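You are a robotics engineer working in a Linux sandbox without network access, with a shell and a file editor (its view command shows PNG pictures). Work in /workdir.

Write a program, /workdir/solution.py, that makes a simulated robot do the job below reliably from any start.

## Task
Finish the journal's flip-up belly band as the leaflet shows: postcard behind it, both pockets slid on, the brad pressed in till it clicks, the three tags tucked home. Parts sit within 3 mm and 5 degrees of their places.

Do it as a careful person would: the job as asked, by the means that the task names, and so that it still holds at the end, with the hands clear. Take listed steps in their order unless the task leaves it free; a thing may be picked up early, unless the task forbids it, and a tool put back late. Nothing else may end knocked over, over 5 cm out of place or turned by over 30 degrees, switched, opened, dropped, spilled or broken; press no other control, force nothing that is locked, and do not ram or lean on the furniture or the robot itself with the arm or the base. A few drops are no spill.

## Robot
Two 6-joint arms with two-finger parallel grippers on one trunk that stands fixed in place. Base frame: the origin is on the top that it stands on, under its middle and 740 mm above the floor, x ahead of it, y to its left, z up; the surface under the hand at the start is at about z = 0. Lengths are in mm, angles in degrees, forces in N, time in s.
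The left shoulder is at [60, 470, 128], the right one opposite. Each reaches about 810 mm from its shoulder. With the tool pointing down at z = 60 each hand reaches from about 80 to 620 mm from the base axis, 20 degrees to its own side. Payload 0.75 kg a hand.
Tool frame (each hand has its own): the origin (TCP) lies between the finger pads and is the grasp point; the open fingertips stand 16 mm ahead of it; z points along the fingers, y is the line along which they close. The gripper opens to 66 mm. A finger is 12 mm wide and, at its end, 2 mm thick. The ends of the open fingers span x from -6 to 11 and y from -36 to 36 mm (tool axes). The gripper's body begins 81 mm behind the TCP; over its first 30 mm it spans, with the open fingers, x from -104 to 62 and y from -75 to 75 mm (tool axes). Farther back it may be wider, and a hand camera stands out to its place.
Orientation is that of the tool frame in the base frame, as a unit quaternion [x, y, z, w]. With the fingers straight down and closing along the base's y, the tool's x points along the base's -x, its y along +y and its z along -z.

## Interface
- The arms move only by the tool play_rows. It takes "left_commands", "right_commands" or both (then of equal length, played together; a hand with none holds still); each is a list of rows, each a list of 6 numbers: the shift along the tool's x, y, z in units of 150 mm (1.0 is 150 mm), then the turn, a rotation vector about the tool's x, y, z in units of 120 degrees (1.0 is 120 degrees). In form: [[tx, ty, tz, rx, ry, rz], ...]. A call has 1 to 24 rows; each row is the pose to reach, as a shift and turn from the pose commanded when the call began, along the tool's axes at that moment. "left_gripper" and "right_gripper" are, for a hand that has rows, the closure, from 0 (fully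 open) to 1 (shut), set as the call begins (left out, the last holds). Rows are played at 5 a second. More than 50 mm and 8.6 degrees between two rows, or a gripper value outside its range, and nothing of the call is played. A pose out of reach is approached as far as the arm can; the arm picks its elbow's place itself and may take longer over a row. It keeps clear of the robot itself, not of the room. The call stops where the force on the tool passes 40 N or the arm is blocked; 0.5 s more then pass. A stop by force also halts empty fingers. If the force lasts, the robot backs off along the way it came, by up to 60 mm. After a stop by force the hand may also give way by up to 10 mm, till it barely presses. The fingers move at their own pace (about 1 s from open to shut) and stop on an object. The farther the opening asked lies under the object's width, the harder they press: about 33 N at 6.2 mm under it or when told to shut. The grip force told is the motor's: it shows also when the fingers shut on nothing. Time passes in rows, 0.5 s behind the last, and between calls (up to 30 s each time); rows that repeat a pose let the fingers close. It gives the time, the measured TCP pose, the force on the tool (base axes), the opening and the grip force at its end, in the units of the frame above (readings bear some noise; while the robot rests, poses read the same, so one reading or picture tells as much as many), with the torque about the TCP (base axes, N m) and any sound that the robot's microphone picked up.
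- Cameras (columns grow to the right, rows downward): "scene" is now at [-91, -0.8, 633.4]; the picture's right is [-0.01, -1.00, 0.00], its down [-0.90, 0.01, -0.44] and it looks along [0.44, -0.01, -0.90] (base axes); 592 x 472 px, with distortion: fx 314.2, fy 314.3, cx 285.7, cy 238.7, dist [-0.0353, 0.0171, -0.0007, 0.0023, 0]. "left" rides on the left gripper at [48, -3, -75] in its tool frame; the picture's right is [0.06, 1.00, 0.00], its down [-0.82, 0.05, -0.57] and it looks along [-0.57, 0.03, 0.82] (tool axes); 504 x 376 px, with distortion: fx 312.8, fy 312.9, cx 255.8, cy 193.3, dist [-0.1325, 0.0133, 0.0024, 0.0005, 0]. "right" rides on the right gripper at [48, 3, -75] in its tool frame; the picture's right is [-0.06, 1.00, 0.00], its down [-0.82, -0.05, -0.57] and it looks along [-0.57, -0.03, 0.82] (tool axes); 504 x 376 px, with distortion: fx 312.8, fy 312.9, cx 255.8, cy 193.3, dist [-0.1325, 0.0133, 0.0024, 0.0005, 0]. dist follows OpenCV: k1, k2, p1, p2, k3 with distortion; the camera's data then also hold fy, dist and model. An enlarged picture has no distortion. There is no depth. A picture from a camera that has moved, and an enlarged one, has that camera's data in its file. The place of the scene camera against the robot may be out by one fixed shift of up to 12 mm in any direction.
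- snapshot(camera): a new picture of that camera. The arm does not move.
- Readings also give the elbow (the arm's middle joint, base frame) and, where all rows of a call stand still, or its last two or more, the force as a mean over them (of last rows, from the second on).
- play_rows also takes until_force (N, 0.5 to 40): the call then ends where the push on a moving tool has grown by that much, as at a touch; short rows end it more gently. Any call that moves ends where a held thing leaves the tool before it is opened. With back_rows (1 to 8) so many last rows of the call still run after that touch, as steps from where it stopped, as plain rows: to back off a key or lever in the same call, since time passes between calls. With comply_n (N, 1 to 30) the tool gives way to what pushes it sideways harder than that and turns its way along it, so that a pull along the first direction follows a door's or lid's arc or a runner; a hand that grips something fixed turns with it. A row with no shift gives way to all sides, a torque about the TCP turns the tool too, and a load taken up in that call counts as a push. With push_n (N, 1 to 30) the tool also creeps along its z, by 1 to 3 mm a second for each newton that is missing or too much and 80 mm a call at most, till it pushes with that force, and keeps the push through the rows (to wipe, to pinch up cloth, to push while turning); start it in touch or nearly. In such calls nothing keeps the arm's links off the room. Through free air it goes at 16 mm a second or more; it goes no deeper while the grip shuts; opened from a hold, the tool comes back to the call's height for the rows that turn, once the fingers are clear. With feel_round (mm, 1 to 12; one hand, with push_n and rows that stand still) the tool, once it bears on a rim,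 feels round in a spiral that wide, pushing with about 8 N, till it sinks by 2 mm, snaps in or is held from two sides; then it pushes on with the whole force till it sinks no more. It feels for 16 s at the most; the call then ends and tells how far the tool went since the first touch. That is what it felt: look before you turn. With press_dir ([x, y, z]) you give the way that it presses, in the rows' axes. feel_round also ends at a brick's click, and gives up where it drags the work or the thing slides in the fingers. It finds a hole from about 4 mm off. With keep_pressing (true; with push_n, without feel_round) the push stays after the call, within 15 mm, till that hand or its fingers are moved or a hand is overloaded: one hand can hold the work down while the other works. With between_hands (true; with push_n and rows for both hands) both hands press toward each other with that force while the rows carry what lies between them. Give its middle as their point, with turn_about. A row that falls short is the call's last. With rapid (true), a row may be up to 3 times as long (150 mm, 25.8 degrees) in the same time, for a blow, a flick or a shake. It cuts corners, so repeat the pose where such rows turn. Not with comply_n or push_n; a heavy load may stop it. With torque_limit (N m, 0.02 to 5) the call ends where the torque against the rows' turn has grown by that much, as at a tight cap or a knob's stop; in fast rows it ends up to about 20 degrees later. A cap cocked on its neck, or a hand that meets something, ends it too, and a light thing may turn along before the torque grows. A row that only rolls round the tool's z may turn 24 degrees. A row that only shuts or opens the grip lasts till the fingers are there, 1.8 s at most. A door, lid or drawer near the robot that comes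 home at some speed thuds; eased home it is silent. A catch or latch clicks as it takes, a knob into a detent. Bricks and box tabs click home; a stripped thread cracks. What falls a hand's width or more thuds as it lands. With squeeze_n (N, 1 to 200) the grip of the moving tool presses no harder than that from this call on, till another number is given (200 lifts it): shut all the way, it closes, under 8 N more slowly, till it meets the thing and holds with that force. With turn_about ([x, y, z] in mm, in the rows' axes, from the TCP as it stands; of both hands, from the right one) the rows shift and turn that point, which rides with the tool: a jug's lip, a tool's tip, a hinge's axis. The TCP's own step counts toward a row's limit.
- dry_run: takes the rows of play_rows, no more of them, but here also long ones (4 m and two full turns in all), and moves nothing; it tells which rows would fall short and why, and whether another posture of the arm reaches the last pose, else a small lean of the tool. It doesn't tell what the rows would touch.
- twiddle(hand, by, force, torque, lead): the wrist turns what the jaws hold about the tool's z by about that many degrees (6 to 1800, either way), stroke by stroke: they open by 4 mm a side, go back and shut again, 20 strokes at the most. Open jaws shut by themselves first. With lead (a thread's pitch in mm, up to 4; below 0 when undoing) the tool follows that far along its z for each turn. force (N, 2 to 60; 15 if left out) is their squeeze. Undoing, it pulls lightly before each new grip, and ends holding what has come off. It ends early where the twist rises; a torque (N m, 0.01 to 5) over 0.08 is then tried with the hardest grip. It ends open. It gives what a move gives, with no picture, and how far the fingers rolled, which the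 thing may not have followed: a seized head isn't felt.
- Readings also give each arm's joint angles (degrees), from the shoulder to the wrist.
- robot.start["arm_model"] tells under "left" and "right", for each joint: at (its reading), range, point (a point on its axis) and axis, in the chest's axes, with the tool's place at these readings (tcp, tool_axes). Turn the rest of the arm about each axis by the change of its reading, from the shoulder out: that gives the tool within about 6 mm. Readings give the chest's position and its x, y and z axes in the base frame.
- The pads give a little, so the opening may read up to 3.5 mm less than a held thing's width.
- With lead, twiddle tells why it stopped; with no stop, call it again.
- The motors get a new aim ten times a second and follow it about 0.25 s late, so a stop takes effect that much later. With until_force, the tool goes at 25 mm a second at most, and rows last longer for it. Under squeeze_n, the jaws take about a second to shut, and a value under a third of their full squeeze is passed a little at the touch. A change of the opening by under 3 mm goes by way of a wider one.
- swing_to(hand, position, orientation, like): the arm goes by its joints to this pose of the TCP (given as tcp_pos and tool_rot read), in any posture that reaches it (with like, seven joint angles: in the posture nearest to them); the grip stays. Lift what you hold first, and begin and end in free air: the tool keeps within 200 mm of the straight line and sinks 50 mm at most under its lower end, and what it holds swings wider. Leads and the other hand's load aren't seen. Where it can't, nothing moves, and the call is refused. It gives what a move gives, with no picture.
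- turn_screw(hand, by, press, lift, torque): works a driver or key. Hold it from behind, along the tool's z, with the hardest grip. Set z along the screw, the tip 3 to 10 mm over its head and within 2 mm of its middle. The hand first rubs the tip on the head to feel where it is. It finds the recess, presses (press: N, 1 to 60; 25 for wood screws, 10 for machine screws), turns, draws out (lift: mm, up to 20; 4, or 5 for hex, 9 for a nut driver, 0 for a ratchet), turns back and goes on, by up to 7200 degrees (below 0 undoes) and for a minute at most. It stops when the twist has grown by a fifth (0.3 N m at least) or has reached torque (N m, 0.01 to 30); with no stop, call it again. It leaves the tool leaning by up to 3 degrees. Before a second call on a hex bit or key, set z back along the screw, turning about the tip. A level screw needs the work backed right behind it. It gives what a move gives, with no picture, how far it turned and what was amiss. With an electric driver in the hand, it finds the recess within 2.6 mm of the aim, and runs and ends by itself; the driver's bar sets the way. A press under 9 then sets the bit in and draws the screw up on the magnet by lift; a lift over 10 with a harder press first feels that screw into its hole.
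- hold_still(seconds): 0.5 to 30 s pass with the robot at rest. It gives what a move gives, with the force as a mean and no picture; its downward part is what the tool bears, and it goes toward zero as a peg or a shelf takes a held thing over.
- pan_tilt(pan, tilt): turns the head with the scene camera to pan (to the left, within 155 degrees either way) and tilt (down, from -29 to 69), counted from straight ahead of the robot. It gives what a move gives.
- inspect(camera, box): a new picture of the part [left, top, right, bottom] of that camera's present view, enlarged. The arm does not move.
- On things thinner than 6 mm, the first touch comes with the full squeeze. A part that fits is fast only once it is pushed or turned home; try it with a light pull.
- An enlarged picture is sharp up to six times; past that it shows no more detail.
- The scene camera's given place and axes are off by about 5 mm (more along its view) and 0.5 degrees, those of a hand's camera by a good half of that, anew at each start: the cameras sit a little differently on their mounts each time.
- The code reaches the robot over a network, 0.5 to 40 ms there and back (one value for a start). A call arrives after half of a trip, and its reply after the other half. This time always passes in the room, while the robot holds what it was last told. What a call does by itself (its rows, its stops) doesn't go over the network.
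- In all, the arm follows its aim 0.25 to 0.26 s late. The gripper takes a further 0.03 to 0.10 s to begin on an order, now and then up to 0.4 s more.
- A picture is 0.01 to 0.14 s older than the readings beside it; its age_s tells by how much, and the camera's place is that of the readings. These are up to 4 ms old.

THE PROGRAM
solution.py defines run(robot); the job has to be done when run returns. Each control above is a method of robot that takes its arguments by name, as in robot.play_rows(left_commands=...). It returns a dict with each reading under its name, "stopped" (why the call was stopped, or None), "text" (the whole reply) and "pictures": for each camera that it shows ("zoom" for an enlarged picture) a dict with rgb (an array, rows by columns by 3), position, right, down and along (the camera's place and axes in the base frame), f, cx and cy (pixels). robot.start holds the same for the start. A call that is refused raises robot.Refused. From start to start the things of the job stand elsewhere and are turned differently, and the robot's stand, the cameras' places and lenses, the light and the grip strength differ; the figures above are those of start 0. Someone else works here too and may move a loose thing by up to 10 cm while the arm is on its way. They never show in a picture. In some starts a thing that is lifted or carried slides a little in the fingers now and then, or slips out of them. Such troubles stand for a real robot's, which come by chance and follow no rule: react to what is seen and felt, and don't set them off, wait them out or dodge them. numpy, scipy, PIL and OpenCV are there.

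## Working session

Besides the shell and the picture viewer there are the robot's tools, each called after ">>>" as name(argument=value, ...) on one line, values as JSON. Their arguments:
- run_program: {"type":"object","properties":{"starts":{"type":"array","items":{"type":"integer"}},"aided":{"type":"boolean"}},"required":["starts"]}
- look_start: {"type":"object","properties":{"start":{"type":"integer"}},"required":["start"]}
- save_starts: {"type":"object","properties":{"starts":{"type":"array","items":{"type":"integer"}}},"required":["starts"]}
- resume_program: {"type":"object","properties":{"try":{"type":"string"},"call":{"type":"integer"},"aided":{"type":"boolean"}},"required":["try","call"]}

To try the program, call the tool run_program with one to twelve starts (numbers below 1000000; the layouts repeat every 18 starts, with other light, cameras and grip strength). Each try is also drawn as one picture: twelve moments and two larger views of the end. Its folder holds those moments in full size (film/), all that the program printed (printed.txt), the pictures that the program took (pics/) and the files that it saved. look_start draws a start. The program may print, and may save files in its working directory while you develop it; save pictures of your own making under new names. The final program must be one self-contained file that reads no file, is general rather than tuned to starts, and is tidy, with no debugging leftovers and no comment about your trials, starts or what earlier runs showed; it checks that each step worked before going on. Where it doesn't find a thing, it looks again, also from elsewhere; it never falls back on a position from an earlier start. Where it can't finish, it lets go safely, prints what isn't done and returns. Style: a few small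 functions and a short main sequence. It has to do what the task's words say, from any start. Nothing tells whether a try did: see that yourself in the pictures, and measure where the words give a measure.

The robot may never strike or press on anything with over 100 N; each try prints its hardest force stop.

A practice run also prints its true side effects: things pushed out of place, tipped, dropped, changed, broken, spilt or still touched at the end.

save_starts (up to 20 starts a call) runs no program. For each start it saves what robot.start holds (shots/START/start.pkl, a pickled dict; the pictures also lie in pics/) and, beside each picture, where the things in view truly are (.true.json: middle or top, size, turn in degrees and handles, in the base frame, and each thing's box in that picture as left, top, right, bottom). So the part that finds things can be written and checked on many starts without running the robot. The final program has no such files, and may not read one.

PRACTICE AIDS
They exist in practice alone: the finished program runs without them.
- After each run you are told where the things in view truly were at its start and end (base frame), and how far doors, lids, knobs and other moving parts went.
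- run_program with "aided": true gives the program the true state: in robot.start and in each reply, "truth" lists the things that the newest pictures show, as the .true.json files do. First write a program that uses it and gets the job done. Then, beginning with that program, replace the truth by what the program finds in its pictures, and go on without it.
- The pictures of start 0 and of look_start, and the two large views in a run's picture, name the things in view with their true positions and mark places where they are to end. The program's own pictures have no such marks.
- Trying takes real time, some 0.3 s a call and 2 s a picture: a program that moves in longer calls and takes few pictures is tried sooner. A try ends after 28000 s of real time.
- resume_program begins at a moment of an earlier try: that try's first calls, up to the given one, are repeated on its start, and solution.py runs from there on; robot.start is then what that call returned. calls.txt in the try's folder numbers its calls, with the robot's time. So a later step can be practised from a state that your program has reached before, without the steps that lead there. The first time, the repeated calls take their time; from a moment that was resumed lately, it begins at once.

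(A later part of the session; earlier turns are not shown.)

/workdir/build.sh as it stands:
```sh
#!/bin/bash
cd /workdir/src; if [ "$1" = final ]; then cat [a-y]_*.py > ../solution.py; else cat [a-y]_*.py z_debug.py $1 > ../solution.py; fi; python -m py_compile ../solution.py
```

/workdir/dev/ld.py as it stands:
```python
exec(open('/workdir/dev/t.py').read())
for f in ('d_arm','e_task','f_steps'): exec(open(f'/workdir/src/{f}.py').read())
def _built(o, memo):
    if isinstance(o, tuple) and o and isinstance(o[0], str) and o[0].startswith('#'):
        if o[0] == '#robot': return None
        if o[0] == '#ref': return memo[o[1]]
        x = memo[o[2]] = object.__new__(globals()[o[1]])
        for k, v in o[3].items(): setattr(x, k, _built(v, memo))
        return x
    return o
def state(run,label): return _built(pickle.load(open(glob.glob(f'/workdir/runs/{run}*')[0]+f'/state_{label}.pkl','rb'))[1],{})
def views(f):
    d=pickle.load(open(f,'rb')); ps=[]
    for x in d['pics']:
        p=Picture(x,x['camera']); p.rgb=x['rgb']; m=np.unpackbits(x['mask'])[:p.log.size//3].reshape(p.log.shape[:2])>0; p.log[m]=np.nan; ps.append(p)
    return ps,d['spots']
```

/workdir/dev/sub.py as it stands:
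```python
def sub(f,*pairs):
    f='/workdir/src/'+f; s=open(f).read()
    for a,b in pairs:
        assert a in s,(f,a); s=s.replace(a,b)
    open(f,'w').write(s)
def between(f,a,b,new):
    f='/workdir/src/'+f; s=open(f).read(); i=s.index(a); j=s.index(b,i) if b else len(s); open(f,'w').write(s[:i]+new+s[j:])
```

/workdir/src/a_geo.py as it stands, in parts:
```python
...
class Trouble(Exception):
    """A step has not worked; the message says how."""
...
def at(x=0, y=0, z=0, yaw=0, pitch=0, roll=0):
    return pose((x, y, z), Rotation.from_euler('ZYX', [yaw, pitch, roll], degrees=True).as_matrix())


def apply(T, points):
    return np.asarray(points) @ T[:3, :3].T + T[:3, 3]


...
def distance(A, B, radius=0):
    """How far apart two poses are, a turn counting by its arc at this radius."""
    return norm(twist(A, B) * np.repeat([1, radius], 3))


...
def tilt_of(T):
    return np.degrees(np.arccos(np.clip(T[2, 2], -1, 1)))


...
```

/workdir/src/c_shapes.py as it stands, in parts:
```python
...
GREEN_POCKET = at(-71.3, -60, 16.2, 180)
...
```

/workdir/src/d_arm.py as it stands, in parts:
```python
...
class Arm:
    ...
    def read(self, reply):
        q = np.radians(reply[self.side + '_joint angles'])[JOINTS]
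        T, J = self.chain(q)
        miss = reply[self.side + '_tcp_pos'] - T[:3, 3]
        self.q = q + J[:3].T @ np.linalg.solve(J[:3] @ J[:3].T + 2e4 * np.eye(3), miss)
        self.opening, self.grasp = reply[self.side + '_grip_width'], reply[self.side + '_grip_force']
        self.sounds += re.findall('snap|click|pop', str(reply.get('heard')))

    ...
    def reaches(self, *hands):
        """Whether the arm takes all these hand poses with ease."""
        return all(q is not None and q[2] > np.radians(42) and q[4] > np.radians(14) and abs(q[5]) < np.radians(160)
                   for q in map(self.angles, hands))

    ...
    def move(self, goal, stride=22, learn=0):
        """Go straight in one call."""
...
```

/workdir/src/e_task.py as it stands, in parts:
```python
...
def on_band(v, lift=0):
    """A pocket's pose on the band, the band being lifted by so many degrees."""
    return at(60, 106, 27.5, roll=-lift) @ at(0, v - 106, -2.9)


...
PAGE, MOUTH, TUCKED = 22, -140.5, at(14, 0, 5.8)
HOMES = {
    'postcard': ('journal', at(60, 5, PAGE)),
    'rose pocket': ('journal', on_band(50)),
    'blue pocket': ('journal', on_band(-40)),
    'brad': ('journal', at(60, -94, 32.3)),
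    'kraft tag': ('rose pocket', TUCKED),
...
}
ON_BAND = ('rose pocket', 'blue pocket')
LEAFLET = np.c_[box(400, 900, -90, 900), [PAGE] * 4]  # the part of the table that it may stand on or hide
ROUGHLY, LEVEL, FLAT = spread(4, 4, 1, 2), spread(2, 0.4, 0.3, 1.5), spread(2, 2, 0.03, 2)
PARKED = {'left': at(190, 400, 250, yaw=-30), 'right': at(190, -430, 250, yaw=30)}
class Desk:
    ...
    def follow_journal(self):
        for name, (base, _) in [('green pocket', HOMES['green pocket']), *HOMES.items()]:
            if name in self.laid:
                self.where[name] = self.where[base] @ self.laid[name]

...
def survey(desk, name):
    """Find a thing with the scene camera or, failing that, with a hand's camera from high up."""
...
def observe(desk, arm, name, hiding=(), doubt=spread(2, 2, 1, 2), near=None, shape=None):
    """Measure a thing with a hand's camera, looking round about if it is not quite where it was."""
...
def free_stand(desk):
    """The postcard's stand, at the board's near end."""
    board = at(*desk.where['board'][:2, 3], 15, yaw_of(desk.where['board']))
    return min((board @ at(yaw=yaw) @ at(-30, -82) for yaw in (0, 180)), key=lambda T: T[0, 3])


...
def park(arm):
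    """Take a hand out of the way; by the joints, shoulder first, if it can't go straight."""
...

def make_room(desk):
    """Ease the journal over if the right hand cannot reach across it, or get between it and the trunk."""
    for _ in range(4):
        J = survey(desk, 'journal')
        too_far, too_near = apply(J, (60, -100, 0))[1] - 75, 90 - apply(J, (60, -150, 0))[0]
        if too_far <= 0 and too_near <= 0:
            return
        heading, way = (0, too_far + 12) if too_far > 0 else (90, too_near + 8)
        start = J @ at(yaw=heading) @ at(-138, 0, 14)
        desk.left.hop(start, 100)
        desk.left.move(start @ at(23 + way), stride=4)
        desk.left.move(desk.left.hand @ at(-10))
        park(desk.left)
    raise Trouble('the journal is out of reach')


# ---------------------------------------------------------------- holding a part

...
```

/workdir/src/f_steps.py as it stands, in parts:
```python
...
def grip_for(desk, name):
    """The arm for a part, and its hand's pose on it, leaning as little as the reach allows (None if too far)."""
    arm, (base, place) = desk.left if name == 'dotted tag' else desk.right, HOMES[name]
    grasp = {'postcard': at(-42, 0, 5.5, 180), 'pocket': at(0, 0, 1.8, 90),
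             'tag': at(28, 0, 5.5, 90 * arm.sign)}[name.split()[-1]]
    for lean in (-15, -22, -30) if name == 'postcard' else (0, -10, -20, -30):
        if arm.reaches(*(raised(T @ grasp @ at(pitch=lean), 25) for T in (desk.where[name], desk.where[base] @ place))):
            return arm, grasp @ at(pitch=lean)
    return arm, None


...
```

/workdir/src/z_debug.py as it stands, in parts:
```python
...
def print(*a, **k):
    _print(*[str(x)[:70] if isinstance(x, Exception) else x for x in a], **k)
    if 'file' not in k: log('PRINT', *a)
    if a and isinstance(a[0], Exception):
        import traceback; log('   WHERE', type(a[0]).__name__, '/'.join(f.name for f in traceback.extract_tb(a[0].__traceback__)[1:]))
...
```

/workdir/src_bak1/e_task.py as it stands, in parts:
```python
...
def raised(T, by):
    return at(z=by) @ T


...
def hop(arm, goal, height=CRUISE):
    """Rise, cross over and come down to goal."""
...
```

```bash
cd /workdir/dev; cat > ed1.py <<'E'
from sub import *
between('../src/e_task.py','def make_room(desk):','# ---------------------------------------------------------------- holding a part','''def lead_on_trunk(J, lean):
    """How far ahead of the trunk the wrist is as a hand with this lean threads a pocket on the journal at J."""
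    return apply(J @ on_band(MOUTH - 10) @ at(yaw=90, pitch=lean), (0, 0, 216))[0]


def is_handy(desk, J):
    """Whether the right hand reaches all along the band of a journal at J, and gets between it and the trunk."""
    return apply(J, (60, -100, 0))[1] < 75 and any(
        lead_on_trunk(J, lean) > 90 and desk.right.reaches(J @ at(55, 55, 52, 90, lean)) for lean in LEANS)


def make_room(desk):
    """Ease the journal to the right or away from the trunk, as little as will make it handy."""
    for _ in range(6):
        J, pushes = survey(desk, 'journal'), sorted(itertools.product(range(0, 130, 5), repeat=2), key=norm)
        u, v = next((push for push in pushes if is_handy(desk, J @ at(*push))), (0, 0))
        if u == v == 0:
            return
        start = J @ at(yaw=0 if u else 90) @ at(-138, 0, 14)
        desk.left.hop(raised(start, 45), 100)
        if distance(observe(desk, desk.left, 'journal', doubt=4 * FLAT), J) < 8:
            desk.left.move(start)
            desk.left.move(start @ at(29 + (u or v)), stride=4)
            desk.left.move(desk.left.hand @ at(-10))
        park(desk.left)
    raise Trouble('the journal is out of reach')


''')
sub('../src/e_task.py',("ON_BAND = ('rose pocket', 'blue pocket')\n","ON_BAND = ('rose pocket', 'blue pocket')\nLEANS = 0, -10, -20, -30\n"))
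sub('../src/f_steps.py',("""    for lean in (-15, -22, -30) if name == 'postcard' else (0, -10, -20, -30):
""","""    for lean in (-15, -22, -30) if name == 'postcard' else LEANS:
        if name in ON_BAND and name not in desk.laid and lead_on_trunk(desk.where['journal'], lean) < 82:
            break
"""))
E
cat sub.py; python ed1.py && cat > room.py <<'E'
exec(open('/workdir/dev/ld.py').read())
import sys,time
desk=state('054_start152','right')
brad0=at(173,-282,23.3)
for yaw in map(int,sys.argv[1:]):
  for x in (160,200,240,280,320,360):
    row=[]
    for y in (50,90,130,170):
        J=J0=at(x,y,0,yaw); msg=''; n=0; t=time.time()
        for _ in range(6):
            pushes=sorted(itertools.product(range(0, 130, 5), repeat=2), key=norm)
            u,v=next((push for push in pushes if is_handy(desk, J @ at(*push))), (0, 0))
            if u==v==0: break
            h,w=(0,u+6) if u else (90,v+6); n+=1
            s=J@at(yaw=h)@at(-138,0,14)
            if not desk.left.reaches(s,s@at(23+w),raised(s,86)): msg+=' Lreach'
            J=J@at(yaw=h)@at(w)@at(yaw=-h)
        if time.time()-t>5: msg+=f' {time.time()-t:.0f}s'
        desk.where['journal']=J; desk.follow_journal(); desk.laid={'green pocket':GREEN_POCKET}
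        leans=[]
        for name in ('postcard','rose pocket','blue pocket','kraft tag','striped tag','dotted tag'):
            save=dict(desk.where)
            if name.endswith('tag'):
                for p in ON_BAND: desk.where[p]=J@HOMES[p][1]
            if name=='dotted tag': desk.where[name]=free_stand(desk)@at(-22,-10,yaw=135)
            arm,g=grip_for(desk,name); desk.where=save
            leans.append('X' if g is None else str(round(tilt_of(g)/10)))
        pts=[apply(J @ at(52, 106, 27.5, roll=-a), (0, -110, 0)) for a in range(120, 45, -12)]
        if not any(desk.right.reaches(*[at(*p,h,-55) for p in pts]) for h in (90,80,70)): msg+=' arc'
        row.append(f"({x},{y}) n{n} d{distance(J,J0):.0f} >{J[0,3]:.0f},{J[1,3]:.0f} {''.join(leans)}{msg}")
    print(yaw,' | '.join(row),flush=True)
E
cd ..; python dev/room.py -107 -78 > /tmp/r1 & python dev/room.py -92 -61 > /tmp/r2; wait; cat /tmp/r1 /tmp/r2
```

```text
def sub(f,*pairs):
    f='/workdir/src/'+f; s=open(f).read()
    for a,b in pairs:
        assert a in s,(f,a); s=s.replace(a,b)
    open(f,'w').write(s)
def between(f,a,b,new):
    f='/workdir/src/'+f; s=open(f).read(); i=s.index(a); j=s.index(b,i) if b else len(s); open(f,'w').write(s[:i]+new+s[j:])
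-107 (160,50) n1 d106 >261,19 200002 | (160,90) n1 d106 >261,59 200002 | (160,130) n1 d106 >261,99 200002 | (160,170) n2 d125 >257,92 200002
-107 (200,50) n1 d61 >258,32 200002 | (200,90) n1 d61 >258,72 200002 | (200,130) n2 d68 >258,95 200002 | (200,170) n2 d98 >261,93 200002
-107 (240,50) n1 d21 >260,44 200002 | (240,90) n1 d21 >260,84 200002 | (240,130) n2 d44 >261,91 200002 | (240,170) n2 d78 >260,95 200002
-107 (280,50) n0 d0 >280,50 200002 | (280,90) n0 d0 >280,90 200002 | (280,130) n1 d31 >271,100 200002 | (280,170) n1 d71 >259,102 200002
-107 (320,50) n0 d0 >320,50 200002 | (320,90) n0 d0 >320,90 200002 | (320,130) n1 d31 >311,100 200002 | (320,170) n1 d71 >299,102 200002
-107 (360,50) n0 d0 >360,50 200002 | (360,90) n0 d0 >360,90 220002 | (360,130) n2 d47 >346,85 210002 | (360,170) n1 d76 >338,97 220002
-78 (160,50) n6 d131 >187,-78 2XX002 | (160,90) n6 d131 >187,-38 2XX002 | (160,130) n6 d160 >232,-13 200002 | (160,170) n5 d159 >232,28 200002
-78 (200,50) n2 d33 >233,46 200002 | (200,90) n2 d33 >233,86 200002 | (200,130) n3 d61 >232,79 200002 | (200,170) n2 d87 >234,89 200002
-78 (240,50) n0 d0 >240,50 200002 | (240,90) n1 d11 >242,79 200002 | (240,130) n2 d57 >252,74 200002 | (240,170) n3 d88 >269,87 210002
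-78 (280,50) n0 d0 >280,50 200002 | (280,90) n0 d0 >280,90 210002 | (280,130) n2 d42 >289,89 210002 | (280,170) n2 d67 >304,108 220102
-78 (320,50) n0 d0 >320,50 210002 | (320,90) n0 d0 >320,90 220102 | (320,130) n2 d23 >339,118 331202 | (320,170) n1 d56 >332,115 231202
-78 (360,50) n0 d0 >360,50 210102 | (360,90) n0 d0 >360,90 230202 | (360,130) n1 d31 >366,100 331202 | (360,170) n1 d76 >376,96 331202 9s
-92 (160,50) n1 d91 >251,47 200002 | (160,90) n1 d91 >251,87 200002 | (160,130) n2 d95 >250,101 200002 | (160,170) n2 d112 >249,101 200002
-92 (200,50) n1 d51 >251,48 200002 | (200,90) n1 d51 >251,88 200002 | (200,130) n2 d57 >250,102 200002 | (200,170) n2 d83 >249,102 200002
-92 (240,50) n1 d11 >251,50 200002 | (240,90) n1 d11 >251,90 200002 | (240,130) n2 d33 >250,99 200002 | (240,170) n2 d72 >249,99 200002
-92 (280,50) n0 d0 >280,50 200002 | (280,90) n0 d0 >280,90 200002 | (280,130) n2 d33 >290,99 210002 | (280,170) n2 d72 >289,99 210002
-92 (320,50) n0 d0 >320,50 200002 | (320,90) n0 d0 >320,90 210002 | (320,130) n1 d31 >319,99 220002 | (320,170) n1 d71 >318,99 220002
-92 (360,50) n0 d0 >360,50 210002 | (360,90) n0 d0 >360,90 220102 | (360,130) n1 d31 >359,99 230102 | (360,170) n1 d71 >358,99 230102
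-61 (160,50) n4 d69 >193,-10 200002 | (160,90) n4 d69 >193,30 200002 | (160,130) n2 d67 >202,78 200002 | (160,170) n2 d117 >217,68 200002 5s
-61 (200,50) n0 d0 >200,50 200002 | (200,90) n1 d21 >210,72 200002 | (200,130) n2 d47 >232,95 210002 | (200,170) n2 d92 >245,90 210002 7s
-61 (240,50) n0 d0 >240,50 200002 | (240,90) n0 d0 >240,90 210002 | (240,130) n2 d37 >258,98 220102 | (240,170) n2 d67 >272,111 220102 6s
-61 (280,50) n0 d0 >280,50 210002 | (280,90) n0 d0 >280,90 220102 | (280,130) n1 d16 >294,138 X31202 arc | (280,170) n1 d41 >300,134 X31202 arc
-61 (320,50) n0 d0 >320,50 210102 | (320,90) n0 d0 >320,90 220202 | (320,130) n1 d11 >325,120 X31302 arc | (320,170) n1 d76 >357,104 X31302 13s arc
-61 (360,50) n0 d0 >360,50 220202 | (360,90) n0 d0 >360,90 X30202 arc | (360,130) n1 d46 >382,90 X31302 5s arc | (360,170) n1 d121 >419,64 X31312 33s arc
```

```bash
cd /workdir/dev; cat > ed1.py <<'E'
from sub import *
sub('../src/e_task.py',("for lean in LEANS)","for lean in LEANS[:3])"),("at(yaw=0 if u else 90)","at(yaw=0 if u > v else 90)"),("at(29 + (u or v))","at(29 + max(u, v))"))
E
python ed1.py && sed -i 's/h,w=(0,u+6) if u else/h,w=(0,u+6) if u>v else/' room.py; cd ..; python dev/room.py -107 -78 > /tmp/r1 & python dev/room.py -70 -61 > /tmp/r2; wait; cat /tmp/r1 /tmp/r2
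```

```text
-107 (160,50) n1 d106 >261,19 200002 | (160,90) n1 d106 >261,59 200002 | (160,130) n1 d106 >261,99 200002 | (160,170) n2 d121 >260,102 200002
-107 (200,50) n1 d61 >258,32 200002 | (200,90) n1 d61 >258,72 200002 | (200,130) n2 d68 >258,95 200002 | (200,170) n2 d92 >258,99 200002
-107 (240,50) n1 d21 >260,44 200002 | (240,90) n1 d21 >260,84 200002 | (240,130) n2 d44 >261,91 200002 | (240,170) n2 d78 >260,95 200002
-107 (280,50) n0 d0 >280,50 200002 | (280,90) n0 d0 >280,90 200002 | (280,130) n1 d31 >271,100 200002 | (280,170) n1 d71 >259,102 200002
-107 (320,50) n0 d0 >320,50 200002 | (320,90) n0 d0 >320,90 200002 | (320,130) n1 d31 >311,100 200002 | (320,170) n1 d71 >299,102 200002
-107 (360,50) n0 d0 >360,50 200002 | (360,90) n1 d11 >357,79 210002 | (360,130) n1 d46 >347,86 210002 | (360,170) n1 d81 >336,93 210002
-78 (160,50) n1 d71 >229,65 200002 | (160,90) n2 d74 >234,84 200002 | (160,130) n2 d83 >231,88 200002 | (160,170) n2 d109 >230,87 200002
-78 (200,50) n1 d31 >230,56 200002 | (200,90) n2 d33 >233,86 200002 | (200,130) n2 d51 >230,89 200002 | (200,170) n2 d87 >234,89 200002
-78 (240,50) n0 d0 >240,50 200002 | (240,90) n1 d11 >242,79 200002 | (240,130) n2 d57 >252,74 200002 | (240,170) n2 d77 >267,98 210002
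-78 (280,50) n0 d0 >280,50 200002 | (280,90) n0 d0 >280,90 210002 | (280,130) n2 d31 >301,108 220102 | (280,170) n2 d67 >304,108 220102
-78 (320,50) n0 d0 >320,50 210002 | (320,90) n0 d0 >320,90 220102 | (320,130) n1 d41 >329,90 220102 | (320,170) n1 d86 >338,86 220102 10s
-78 (360,50) n0 d0 >360,50 210102 | (360,90) n1 d21 >364,69 220102 | (360,130) n1 d66 >374,65 220102 9s | (360,170) n1 d116 >384,57 220102 22s
-70 (160,50) n1 d56 >213,69 200002 | (160,90) n2 d64 >223,80 200002 | (160,130) n2 d71 >215,85 200002 | (160,170) n2 d103 >214,82 200002
-70 (200,50) n1 d16 >215,55 200002 | (200,90) n2 d23 >221,80 200002 | (200,130) n1 d51 >217,82 200002 | (200,170) n2 d102 >235,74 200002 5s
-70 (240,50) n0 d0 >240,50 200002 | (240,90) n1 d11 >250,94 210002 | (240,130) n1 d36 >252,96 210002 | (240,170) n2 d87 >270,88 210002 7s
-70 (280,50) n0 d0 >280,50 200002 | (280,90) n1 d11 >290,94 220102 | (280,130) n1 d21 >287,110 220102 | (280,170) n1 d76 >306,99 220102 8s
-70 (320,50) n0 d0 >320,50 210002 | (320,90) n0 d0 >320,90 220102 | (320,130) n1 d51 >337,82 220102 5s | (320,170) n1 d106 >356,70 220102 18s
-70 (360,50) n0 d0 >360,50 220102 | (360,90) n1 d31 >371,61 220202 | (360,130) n1 d86 >389,49 220202 16s | (360,170) n0 d0 >360,170 XX3X22 40s arc
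-61 (160,50) n2 d47 >201,73 200002 | (160,90) n2 d48 >205,74 200002 | (160,130) n2 d67 >202,78 200002 | (160,170) n2 d117 >217,68 200002 6s
-61 (200,50) n0 d0 >200,50 200002 | (200,90) n1 d21 >210,72 200002 | (200,130) n2 d47 >232,95 210002 | (200,170) n2 d92 >245,90 210002 8s
-61 (240,50) n0 d0 >240,50 200002 | (240,90) n0 d0 >240,90 210002 | (240,130) n2 d28 >262,113 220102 | (240,170) n1 d66 >272,112 220102 7s
-61 (280,50) n0 d0 >280,50 210002 | (280,90) n0 d0 >280,90 220102 | (280,130) n1 d36 >297,99 220202 | (280,170) n1 d101 >329,82 220202 16s
-61 (320,50) n0 d0 >320,50 210102 | (320,90) n0 d0 >320,90 220202 | (320,130) n1 d71 >354,68 220202 11s | (320,170) n0 d0 >320,170 XX2X12 43s arc
-61 (360,50) n0 d0 >360,50 220202 | (360,90) n1 d51 >385,45 320202 arc | (360,130) n0 d0 >360,130 XX2312 51s arc | (360,170) n0 d0 >360,170 XX3X22 37s arc
```

```bash
cd /workdir; ./build.sh
```

```text
(no output)
```

>>> run_program(starts=[152,124,135,168,173,175,176,177,171,166,163,170], aided=true)

```text
start 152: the program ran to its end; ended at 755 s after 738 calls; force stops 0; side effects: none; picture: runs/055_start152/film.png
truly, at the start (base frame, mm): open journal middle [247.0, 94.0, 14.0], turned -61.0 degrees; fern postcard middle [181.0, -182.0, 20.0], turned -88.0 degrees; rose pocket middle [341.0, -146.0, 20.0], turned -88.0 degrees; blue pocket middle [262.0, -149.0, 20.0], turned -88.0 degrees; kraft button tag middle [359.0, -250.0, 20.0], turned -88.0 degrees; striped button tag middle [301.0, -253.0, 20.0], turned -88.0 degrees; dotted button tag middle [243.0, -255.0, 20.0], turned -88.0 degrees; brass brad middle [173.0, -282.0, 20.0], turned -88.0 degrees; belly band middle [378.0, 98.0, 132.0], turned to 97.0 degrees (shut 0.0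, open 150.0); ephemera board middle [264.0, -209.0, 10.0], turned -88.0 degrees; belly band leaflet middle [525.0, 260.0, 133.0], turned -90.0 degrees
truly, at the end (base frame, mm): open journal middle [257.0, 75.0, 14.0], turned -61.0 degrees; fern postcard middle [290.0, 25.0, 27.0], turned -61.0 degrees; rose pocket middle [329.0, 45.0, 29.0], turned -60.0 degrees; blue pocket middle [251.0, 3.0, 29.0], turned -62.0 degrees; kraft button tag middle [337.0, 33.0, 35.0], turned -60.0 degrees; striped button tag middle [257.0, -9.0, 35.0], turned -61.0 degrees; dotted button tag middle [164.0, 122.0, 27.0], turned -62.0 degrees; brass brad middle [204.0, -23.0, 29.0], turned -60.0 degrees; pink toddler t-shirt middle [288.0, 556.0, 23.0]; ephemera board middle [264.0, -209.0, 10.0], turned -88.0 degrees; belly band leaflet middle [525.0, 260.0, 133.0], turned -90.0 degrees
truly, parts that move: belly band turns from 0 (shut) to 150 (open) degrees: 97 at the start, -0 to 98.4 on the way, -0 at the end
The belly band is finished.
END fern -0.3,-0.4,0,0; rose 1.1,-1.6,0,1; blue 0.1,-0.2,0,-1; brass 0.0,0.1,0,0; kraft 1.5,-0.4,0,1; striped -0.5,-0.7,0,0; dotted -0.9,1.4,0,-1 calls 737

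start 124: the program ran to its end; ended at 824 s after 785 calls; force stops 0; side effects: none; picture: runs/055_start124/film.png
truly, at the start (base frame, mm): open journal middle [225.0, 76.0, 14.0], turned -106.0 degrees; fern postcard middle [178.0, -186.0, 20.0], turned -87.0 degrees; rose pocket middle [338.0, -147.0, 20.0], turned -87.0 degrees; blue pocket middle [258.0, -151.0, 20.0], turned -87.0 degrees; kraft button tag middle [358.0, -251.0, 20.0], turned -87.0 degrees; striped button tag middle [300.0, -254.0, 20.0], turned -87.0 degrees; dotted button tag middle [244.0, -256.0, 20.0], turned -84.0 degrees; brass brad middle [220.0, -297.0, 19.0], turned -138.0 degrees; belly band middle [322.0, -13.0, 132.0], turned to 97.0 degrees (shut 0.0, open 150.0); ephemera board middle [262.0, -211.0, 10.0], turned -87.0 degrees; belly band leaflet middle [514.0, 260.0, 133.0], turned -87.0 degrees
truly, at the end (base frame, mm): open journal middle [258.0, 68.0, 14.0], turned -105.0 degrees; fern postcard middle [248.0, 9.0, 27.0], turned -105.0 degrees; rose pocket middle [290.0, -2.0, 29.0], turned -105.0 degrees; blue pocket middle [204.0, 21.0, 29.0], turned -105.0 degrees; kraft button tag middle [285.0, -17.0, 35.0], turned -105.0 degrees; striped button tag middle [201.0, 8.0, 35.0], turned -105.0 degrees; dotted button tag middle [222.0, 167.0, 27.0], turned -106.0 degrees; brass brad middle [151.0, 35.0, 29.0], turned 103.0 degrees; pink toddler t-shirt middle [288.0, 555.0, 23.0]; ephemera board middle [262.0, -211.0, 10.0], turned -87.0 degrees; belly band leaflet middle [514.0, 260.0, 133.0], turned -87.0 degrees
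truly, parts that move: belly band turns from 0 (shut) to 150 (open) degrees: 97 at the start, -0 to 99.4 on the way, -0 at the end
the right arm was stopped (stopped in row 7 (right hand): the held thi
the right arm was stopped (stopped in row 8 (right hand): the held thi
The belly band is finished.
END fern -0.4,0.6,0,0; rose -0.7,-1.0,0,0; blue -0.6,0.0,0,0; brass -0.4,-0.8,0,0; kraft 1.1,-1.9,0,0; striped -1.3,0.5,0,0; dotted -1.0,-0.4,0,-1 calls 784

start 135: the program ran to its end; ended at 673 s after 659 calls; force stops 0; side effects: none; picture: runs/055_start135/film.png
truly, at the start (base frame, mm): open journal middle [237.0, 58.0, 14.0], turned -97.0 degrees; fern postcard middle [168.0, -175.0, 20.0], turned -90.0 degrees; rose pocket middle [330.0, -145.0, 20.0], turned -90.0 degrees; blue pocket middle [250.0, -145.0, 20.0], turned -90.0 degrees; kraft button tag middle [344.0, -250.0, 20.0], turned -90.0 degrees; striped button tag middle [286.0, -250.0, 20.0], turned -90.0 degrees; dotted button tag middle [228.0, -250.0, 20.0], turned -90.0 degrees; brass brad middle [139.0, -260.0, 20.0], turned 69.0 degrees; belly band middle [345.0, -16.0, 132.0], turned to 97.0 degrees (shut 0.0, open 150.0); ephemera board middle [250.0, -205.0, 10.0], turned -90.0 degrees; belly band leaflet middle [519.0, 190.0, 133.0], turned -86.0 degrees
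truly, at the end (base frame, mm): open journal middle [258.0, 52.0, 14.0], turned -97.0 degrees; fern postcard middle [256.0, -6.0, 27.0], turned -97.0 degrees; rose pocket middle [301.0, -13.0, 29.0], turned -97.0 degrees; blue pocket middle [211.0, -2.0, 29.0], turned -95.0 degrees; kraft button tag middle [299.0, -28.0, 35.0], turned -96.0 degrees; striped button tag middle [211.0, -17.0, 35.0], turned -95.0 degrees; dotted button tag middle [209.0, 144.0, 27.0], turned -98.0 degrees; brass brad middle [158.0, 4.0, 29.0], turned 63.0 degrees; pink toddler t-shirt middle [288.0, 555.0, 23.0]; ephemera board middle [250.0, -205.0, 10.0], turned -90.0 degrees; belly band leaflet middle [519.0, 190.0, 133.0], turned -86.0 degrees
truly, parts that move: belly band turns from 0 (shut) to 150 (open) degrees: 97 at the start, -0 to 98.3 on the way, -0 at the end
The belly band is finished.
END fern -2.2,0.1,0,0; rose -0.7,0.6,0,0; blue -0.7,-0.1,0,2; brass -0.2,0.6,0,0; kraft 0.4,0.4,0,1; striped 0.2,1.8,0,2; dotted -0.0,0.2,0,-1 calls 658

start 168: the program ran to its end; ended at 659 s after 658 calls; force stops 0; side effects: none; picture: runs/055_start168/film.png
truly, at the start (base frame, mm): open journal middle [245.0, 72.0, 14.0], turned -99.0 degrees; fern postcard middle [168.0, -175.0, 20.0], turned -90.0 degrees; rose pocket middle [330.0, -145.0, 20.0], turned -90.0 degrees; blue pocket middle [250.0, -145.0, 20.0], turned -90.0 degrees; kraft button tag middle [344.0, -250.0, 20.0], turned -90.0 degrees; striped button tag middle [286.0, -250.0, 20.0], turned -90.0 degrees; dotted button tag middle [228.0, -250.0, 20.0], turned -90.0 degrees; brass brad middle [157.0, -275.0, 20.0], turned -90.0 degrees; belly band middle [350.0, -6.0, 132.0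], turned to 97.0 degrees (shut 0.0, open 150.0); ephemera board middle [250.0, -205.0, 10.0], turned -90.0 degrees; belly band leaflet middle [498.0, 220.0, 133.0], turned -91.0 degrees
truly, at the end (base frame, mm): open journal middle [245.0, 71.0, 14.0], turned -99.0 degrees; fern postcard middle [242.0, 12.0, 27.0], turned -99.0 degrees; rose pocket middle [285.0, 5.0, 29.0], turned -99.0 degrees; blue pocket middle [195.0, 19.0, 29.0], turned -99.0 degrees; kraft button tag middle [283.0, -10.0, 35.0], turned -99.0 degrees; striped button tag middle [193.0, 4.0, 35.0], turned -100.0 degrees; dotted button tag middle [200.0, 166.0, 27.0], turned -101.0 degrees; brass brad middle [143.0, 27.0, 29.0], turned -99.0 degrees; pink toddler t-shirt middle [288.0, 556.0, 23.0]; ephemera board middle [250.0, -205.0, 10.0], turned -90.0 degrees; belly band leaflet middle [498.0, 220.0, 133.0], turned -91.0 degrees
truly, parts that move: belly band turns from 0 (shut) to 150 (open) degrees: 97 at the start, -0 to 97 on the way, -0 at the end
The belly band is finished.
END fern -1.3,1.3,0,0; rose -1.1,-0.2,0,0; blue -0.8,-1.2,0,0; brass -0.6,0.1,0,0; kraft 0.1,0.2,0,0; striped 0.3,-0.9,0,-1; dotted -1.5,0.7,0,-2 calls 657

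start 173: the program ran to its end; ended at 643 s after 640 calls; force stops 0; side effects: none; picture: runs/055_start173/film.png
truly, at the start (base frame, mm): open journal middle [234.0, 56.0, 14.0], turned -85.0 degrees; fern postcard middle [181.0, -174.0, 20.0], turned -92.0 degrees; rose pocket middle [344.0, -149.0, 20.0], turned -92.0 degrees; blue pocket middle [264.0, -146.0, 20.0], turned -92.0 degrees; kraft button tag middle [355.0, -255.0, 20.0], turned -92.0 degrees; striped button tag middle [297.0, -253.0, 20.0], turned -92.0 degrees; dotted button tag middle [239.0, -251.0, 20.0], turned -92.0 degrees; brass brad middle [167.0, -273.0, 20.0], turned -92.0 degrees; belly band middle [355.0, 6.0, 132.0], turned to 97.0 degrees (shut 0.0, open 150.0); ephemera board middle [262.0, -206.0, 10.0], turned -92.0 degrees; belly band leaflet middle [519.0, 227.0, 133.0], turned -92.0 degrees
truly, at the end (base frame, mm): open journal middle [234.0, 56.0, 14.0], turned -85.0 degrees; fern postcard middle [245.0, -2.0, 27.0], turned -85.0 degrees; rose pocket middle [289.0, 2.0, 29.0], turned -85.0 degrees; blue pocket middle [198.0, -7.0, 29.0], turned -85.0 degrees; kraft button tag middle [291.0, -13.0, 35.0], turned -85.0 degrees; striped button tag middle [200.0, -20.0, 35.0], turned -84.0 degrees; dotted button tag middle [168.0, 137.0, 27.0], turned -87.0 degrees; brass brad middle [146.0, -11.0, 29.0], turned -176.0 degrees; pink toddler t-shirt middle [288.0, 555.0, 23.0]; ephemera board middle [262.0, -207.0, 10.0], turned -92.0 degrees; belly band leaflet middle [519.0, 227.0, 133.0], turned -92.0 degrees
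truly, parts that move: belly band turns from 0 (shut) to 150 (open) degrees: 97 at the start, -0 to 97 on the way, -0 at the end
The belly band is finished.
END fern -1.3,0.9,0,0; rose -1.4,0.1,0,0; blue -0.4,-1.4,0,0; brass -0.9,0.5,0,0; kraft -0.3,0.8,0,0; striped -1.3,-0.5,0,1; dotted -1.1,1.3,0,-2 calls 639

start 175: the simulator could not run this start; take another

start 176: the program ran to its end; ended at 838 s after 779 calls; force stops 0; side effects: none; picture: runs/055_start176/film.png
truly, at the start (base frame, mm): open journal middle [219.0, 95.0, 14.0], turned -102.0 degrees; fern postcard middle [182.0, -162.0, 20.0], turned -90.0 degrees; rose pocket middle [344.0, -132.0, 20.0], turned -90.0 degrees; blue pocket middle [264.0, -132.0, 20.0], turned -90.0 degrees; kraft button tag middle [358.0, -237.0, 20.0], turned -90.0 degrees; striped button tag middle [300.0, -237.0, 20.0], turned -90.0 degrees; dotted button tag middle [242.0, -237.0, 20.0], turned -90.0 degrees; brass brad middle [163.0, -238.0, 19.0], turned -17.0 degrees; belly band middle [320.0, 12.0, 132.0], turned to 97.0 degrees (shut 0.0, open 150.0); belly band leaflet middle [503.0, 237.0, 133.0], turned -92.0 degrees; ephemera board middle [264.0, -192.0, 10.0], turned -90.0 degrees
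truly, at the end (base frame, mm): open journal middle [287.0, 85.0, 14.0], turned -87.0 degrees; fern postcard middle [296.0, 26.0, 27.0], turned -87.0 degrees; rose pocket middle [341.0, 27.0, 29.0], turned -86.0 degrees; blue pocket middle [251.0, 23.0, 29.0], turned -87.0 degrees; kraft button tag middle [341.0, 12.0, 35.0], turned -86.0 degrees; striped button tag middle [252.0, 10.0, 35.0], turned -87.0 degrees; dotted button tag middle [223.0, 167.0, 27.0], turned -87.0 degrees; brass brad middle [197.0, 20.0, 29.0], turned -11.0 degrees; pink toddler t-shirt middle [288.0, 556.0, 23.0]; ephemera board middle [263.0, -191.0, 10.0], turned -90.0 degrees; belly band leaflet middle [506.0, 238.0, 133.0], turned -91.0 degrees; belly band middle [290.0, 25.0, 28.0], turned to -0.0 degrees (shut 0.0, open 150.0)
truly, parts that move: belly band turns from 0 (shut) to 150 (open) degrees: 97 at the start, -0 to 97 on the way, -0 at the end
the journal is not where it was
the journal is not where it was
The belly band is finished.
END fern -0.6,0.9,0,0; rose 0.7,0.9,0,1; blue 0.0,0.8,0,0; brass 0.2,0.7,0,0; kraft 1.7,0.1,0,1; striped -0.9,1.1,0,0; dotted 0.1,0.4,0,0 calls 778

start 177: the program ran to its end; ended at 759 s after 750 calls; force stops 0; side effects: none; picture: runs/055_start177/film.png
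truly, at the start (base frame, mm): open journal middle [277.0, 91.0, 14.0], turned -78.0 degrees; fern postcard middle [240.0, -165.0, 20.0], turned -94.0 degrees; rose pocket middle [404.0, -147.0, 20.0], turned -94.0 degrees; blue pocket middle [324.0, -141.0, 20.0], turned -94.0 degrees; kraft button tag middle [410.0, -252.0, 20.0], turned -94.0 degrees; striped button tag middle [353.0, -248.0, 20.0], turned -94.0 degrees; dotted button tag middle [295.0, -244.0, 20.0], turned -94.0 degrees; brass brad middle [222.0, -264.0, 20.0], turned -94.0 degrees; belly band middle [403.0, 57.0, 132.0], turned to 97.0 degrees (shut 0.0, open 150.0); belly band leaflet middle [559.0, 196.0, 133.0], turned -96.0 degrees; ephemera board middle [320.0, -201.0, 10.0], turned -94.0 degrees
truly, at the end (base frame, mm): open journal middle [277.0, 91.0, 14.0], turned -78.0 degrees; fern postcard middle [295.0, 34.0, 27.0], turned -78.0 degrees; rose pocket middle [338.0, 43.0, 29.0], turned -77.0 degrees; blue pocket middle [250.0, 24.0, 29.0], turned -78.0 degrees; kraft button tag middle [341.0, 28.0, 35.0], turned -77.0 degrees; striped button tag middle [254.0, 11.0, 35.0], turned -77.0 degrees; dotted button tag middle [200.0, 163.0, 27.0], turned -79.0 degrees; brass brad middle [198.0, 12.0, 29.0], turned -82.0 degrees; pink toddler t-shirt middle [338.0, 556.0, 23.0]; ephemera board middle [319.0, -201.0, 10.0], turned -94.0 degrees; folded toddler t-shirt middle [69.0, 760.0, 36.0], turned -89.0 degrees
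truly, parts that move: belly band turns from 0 (shut) to 150 (open) degrees: 97 at the start, -0 to 97 on the way, -0 at the end
The belly band is finished.
END fern -0.5,0.8,0,0; rose -0.4,-0.3,0,1; blue -0.1,-0.3,0,0; brass 0.8,0.3,0,0; kraft 0.9,-0.5,0,1; striped -0.5,0.9,0,1; dotted -1.1,-0.3,0,-1 calls 749

start 171: the program ran to its end; ended at 687 s after 663 calls; force stops 0; side effects: none; picture: runs/055_start171/film.png
truly, at the start (base frame, mm): open journal middle [237.0, 58.0, 14.0], turned -97.0 degrees; fern postcard middle [168.0, -175.0, 20.0], turned -90.0 degrees; rose pocket middle [330.0, -145.0, 20.0], turned -90.0 degrees; blue pocket middle [250.0, -145.0, 20.0], turned -90.0 degrees; kraft button tag middle [344.0, -250.0, 20.0], turned -90.0 degrees; striped button tag middle [286.0, -250.0, 20.0], turned -90.0 degrees; dotted button tag middle [228.0, -250.0, 20.0], turned -90.0 degrees; brass brad middle [139.0, -260.0, 20.0], turned 69.0 degrees; belly band middle [345.0, -15.0, 132.0], turned to 97.0 degrees (shut 0.0, open 150.0); ephemera board middle [250.0, -205.0, 10.0], turned -90.0 degrees; belly band leaflet middle [519.0, 190.0, 133.0], turned -86.0 degrees
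truly, at the end (base frame, mm): open journal middle [255.0, 53.0, 14.0], turned -97.0 degrees; fern postcard middle [253.0, -7.0, 27.0], turned -97.0 degrees; rose pocket middle [297.0, -12.0, 29.0], turned -97.0 degrees; blue pocket middle [208.0, -1.0, 29.0], turned -97.0 degrees; kraft button tag middle [296.0, -27.0, 35.0], turned -97.0 degrees; striped button tag middle [207.0, -15.0, 35.0], turned -96.0 degrees; dotted button tag middle [206.0, 145.0, 27.0], turned -99.0 degrees; brass brad middle [155.0, 4.0, 29.0], turned 63.0 degrees; pink toddler t-shirt middle [288.0, 556.0, 23.0]; ephemera board middle [250.0, -205.0, 10.0], turned -90.0 degrees; belly band leaflet middle [519.0, 190.0, 133.0], turned -86.0 degrees
truly, parts that move: belly band turns from 0 (shut) to 150 (open) degrees: 97 at the start, -0 to 98.2 on the way, -0 at the end
The belly band is finished.
END fern -0.2,0.3,0,0; rose -0.6,-0.4,0,0; blue -0.7,-0.1,0,0; brass 0.8,0.7,0,0; kraft 0.4,0.4,0,0; striped -0.7,0.6,0,1; dotted -0.0,0.2,0,-2 calls 662

start 166: the program ran to its end; ended at 675 s after 642 calls; force stops 0; side effects: none; picture: runs/055_start166/film.png
truly, at the start (base frame, mm): open journal middle [248.0, 86.0, 14.0], turned -93.0 degrees; fern postcard middle [175.0, -188.0, 20.0], turned -85.0 degrees; rose pocket middle [334.0, -145.0, 20.0], turned -85.0 degrees; blue pocket middle [254.0, -152.0, 20.0], turned -85.0 degrees; kraft button tag middle [357.0, -248.0, 20.0], turned -85.0 degrees; striped button tag middle [299.0, -253.0, 20.0], turned -85.0 degrees; dotted button tag middle [241.0, -258.0, 20.0], turned -85.0 degrees; brass brad middle [172.0, -289.0, 20.0], turned -85.0 degrees; belly band middle [361.0, 19.0, 132.0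], turned to 97.0 degrees (shut 0.0, open 150.0); belly band leaflet middle [501.0, 211.0, 133.0], turned -93.0 degrees; ephemera board middle [259.0, -211.0, 10.0], turned -85.0 degrees
truly, at the end (base frame, mm): open journal middle [261.0, 83.0, 14.0], turned -94.0 degrees; fern postcard middle [261.0, 23.0, 27.0], turned -93.0 degrees; rose pocket middle [306.0, 21.0, 29.0], turned -94.0 degrees; blue pocket middle [216.0, 27.0, 29.0], turned -94.0 degrees; kraft button tag middle [306.0, 7.0, 35.0], turned -93.0 degrees; striped button tag middle [216.0, 12.0, 35.0], turned -93.0 degrees; dotted button tag middle [206.0, 172.0, 27.0], turned -94.0 degrees; brass brad middle [163.0, 30.0, 29.0], turned -89.0 degrees; pink toddler t-shirt middle [288.0, 555.0, 23.0]; ephemera board middle [259.0, -212.0, 10.0], turned -85.0 degrees; belly band leaflet middle [501.0, 211.0, 133.0], turned -93.0 degrees; belly band middle [256.0, 24.0, 28.0], turned to -0.0 degrees (shut 0.0, open 150.0)
truly, parts that move: belly band turns from 0 (shut) to 150 (open) degrees: 97 at the start, -0 to 98.4 on the way, -0 at the end
The belly band is finished.
END fern -0.1,-0.8,0,1; rose -1.3,-0.8,0,0; blue -1.0,-1.0,0,0; brass -0.3,-0.1,0,0; kraft -1.3,0.2,0,1; striped -0.0,0.1,0,1; dotted 0.4,-1.1,0,0 calls 641

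start 163: the program ran to its end; ended at 681 s after 676 calls; force stops 0; side effects: none; picture: runs/055_start163/film.png
truly, at the start (base frame, mm): open journal middle [245.0, 65.0, 14.0], turned -91.0 degrees; fern postcard middle [168.0, -175.0, 20.0], turned -90.0 degrees; rose pocket middle [330.0, -145.0, 20.0], turned -90.0 degrees; blue pocket middle [250.0, -145.0, 20.0], turned -90.0 degrees; kraft button tag middle [344.0, -250.0, 20.0], turned -90.0 degrees; striped button tag middle [286.0, -250.0, 20.0], turned -90.0 degrees; dotted button tag middle [228.0, -250.0, 20.0], turned -90.0 degrees; brass brad middle [157.0, -275.0, 20.0], turned -90.0 degrees; pink toddler t-shirt middle [288.0, 555.0, 23.0]; belly band leaflet middle [507.0, 172.0, 133.0], turned -91.0 degrees; ephemera board middle [250.0, -205.0, 10.0], turned -90.0 degrees; belly band middle [361.0, 4.0, 132.0], turned to 97.0 degrees (shut 0.0, open 150.0)
truly, at the end (base frame, mm): open journal middle [248.0, 69.0, 14.0], turned -91.0 degrees; fern postcard middle [251.0, 10.0, 27.0], turned -91.0 degrees; rose pocket middle [298.0, 8.0, 29.0], turned -89.0 degrees; blue pocket middle [207.0, 10.0, 29.0], turned -90.0 degrees; kraft button tag middle [298.0, -7.0, 35.0], turned -89.0 degrees; striped button tag middle [208.0, -4.0, 35.0], turned -90.0 degrees; dotted button tag middle [189.0, 156.0, 27.0], turned -92.0 degrees; brass brad middle [153.0, 11.0, 29.0], turned -91.0 degrees; pink toddler t-shirt middle [288.0, 555.0, 23.0]; ephemera board middle [250.0, -205.0, 10.0], turned -90.0 degrees; belly band leaflet middle [507.0, 172.0, 133.0], turned -91.0 degrees
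truly, parts that move: belly band turns from 0 (shut) to 150 (open) degrees: 97 at the start, -0 to 97 on the way, -0 at the end
The belly band is finished.
END fern -1.1,-1.0,0,0; rose 0.1,1.1,0,2; blue -0.3,0.0,0,1; brass -0.4,0.0,0,0; kraft 1.1,1.3,0,2; striped -0.3,1.3,0,1; dotted -0.7,-0.5,0,-1 calls 675

start 170: the program ran to its end; ended at 713 s after 683 calls; force stops 0; side effects: none; picture: runs/055_start170/film.png
truly, at the start (base frame, mm): open journal middle [247.0, 94.0, 14.0], turned -61.0 degrees; fern postcard middle [181.0, -182.0, 20.0], turned -88.0 degrees; rose pocket middle [341.0, -146.0, 20.0], turned -88.0 degrees; blue pocket middle [262.0, -149.0, 20.0], turned -88.0 degrees; kraft button tag middle [359.0, -250.0, 20.0], turned -88.0 degrees; striped button tag middle [301.0, -253.0, 20.0], turned -88.0 degrees; dotted button tag middle [243.0, -255.0, 20.0], turned -88.0 degrees; brass brad middle [173.0, -282.0, 20.0], turned -88.0 degrees; belly band middle [378.0, 98.0, 132.0], turned to 97.0 degrees (shut 0.0, open 150.0); ephemera board middle [264.0, -209.0, 10.0], turned -88.0 degrees; belly band leaflet middle [525.0, 260.0, 133.0], turned -90.0 degrees
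truly, at the end (base frame, mm): open journal middle [257.0, 75.0, 14.0], turned -61.0 degrees; fern postcard middle [290.0, 25.0, 27.0], turned -61.0 degrees; rose pocket middle [329.0, 47.0, 29.0], turned -61.0 degrees; blue pocket middle [249.0, 3.0, 29.0], turned -61.0 degrees; kraft button tag middle [337.0, 34.0, 35.0], turned -60.0 degrees; striped button tag middle [257.0, -9.0, 35.0], turned -61.0 degrees; dotted button tag middle [163.0, 123.0, 27.0], turned -61.0 degrees; brass brad middle [203.0, -23.0, 29.0], turned -60.0 degrees; pink toddler t-shirt middle [288.0, 556.0, 23.0]; ephemera board middle [264.0, -209.0, 10.0], turned -88.0 degrees; belly band leaflet middle [525.0, 260.0, 133.0], turned -90.0 degrees
truly, parts that move: belly band turns from 0 (shut) to 150 (open) degrees: 97 at the start, -0 to 98.7 on the way, -0 at the end
The belly band is finished.
END fern -0.3,-0.4,0,0; rose -0.6,-0.6,0,0; blue -0.9,-1.9,0,0; brass -0.5,-0.7,0,0; kraft 0.6,0.1,0,1; striped -0.5,-0.7,0,0; dotted -2.3,1.1,0,0 calls 682
```

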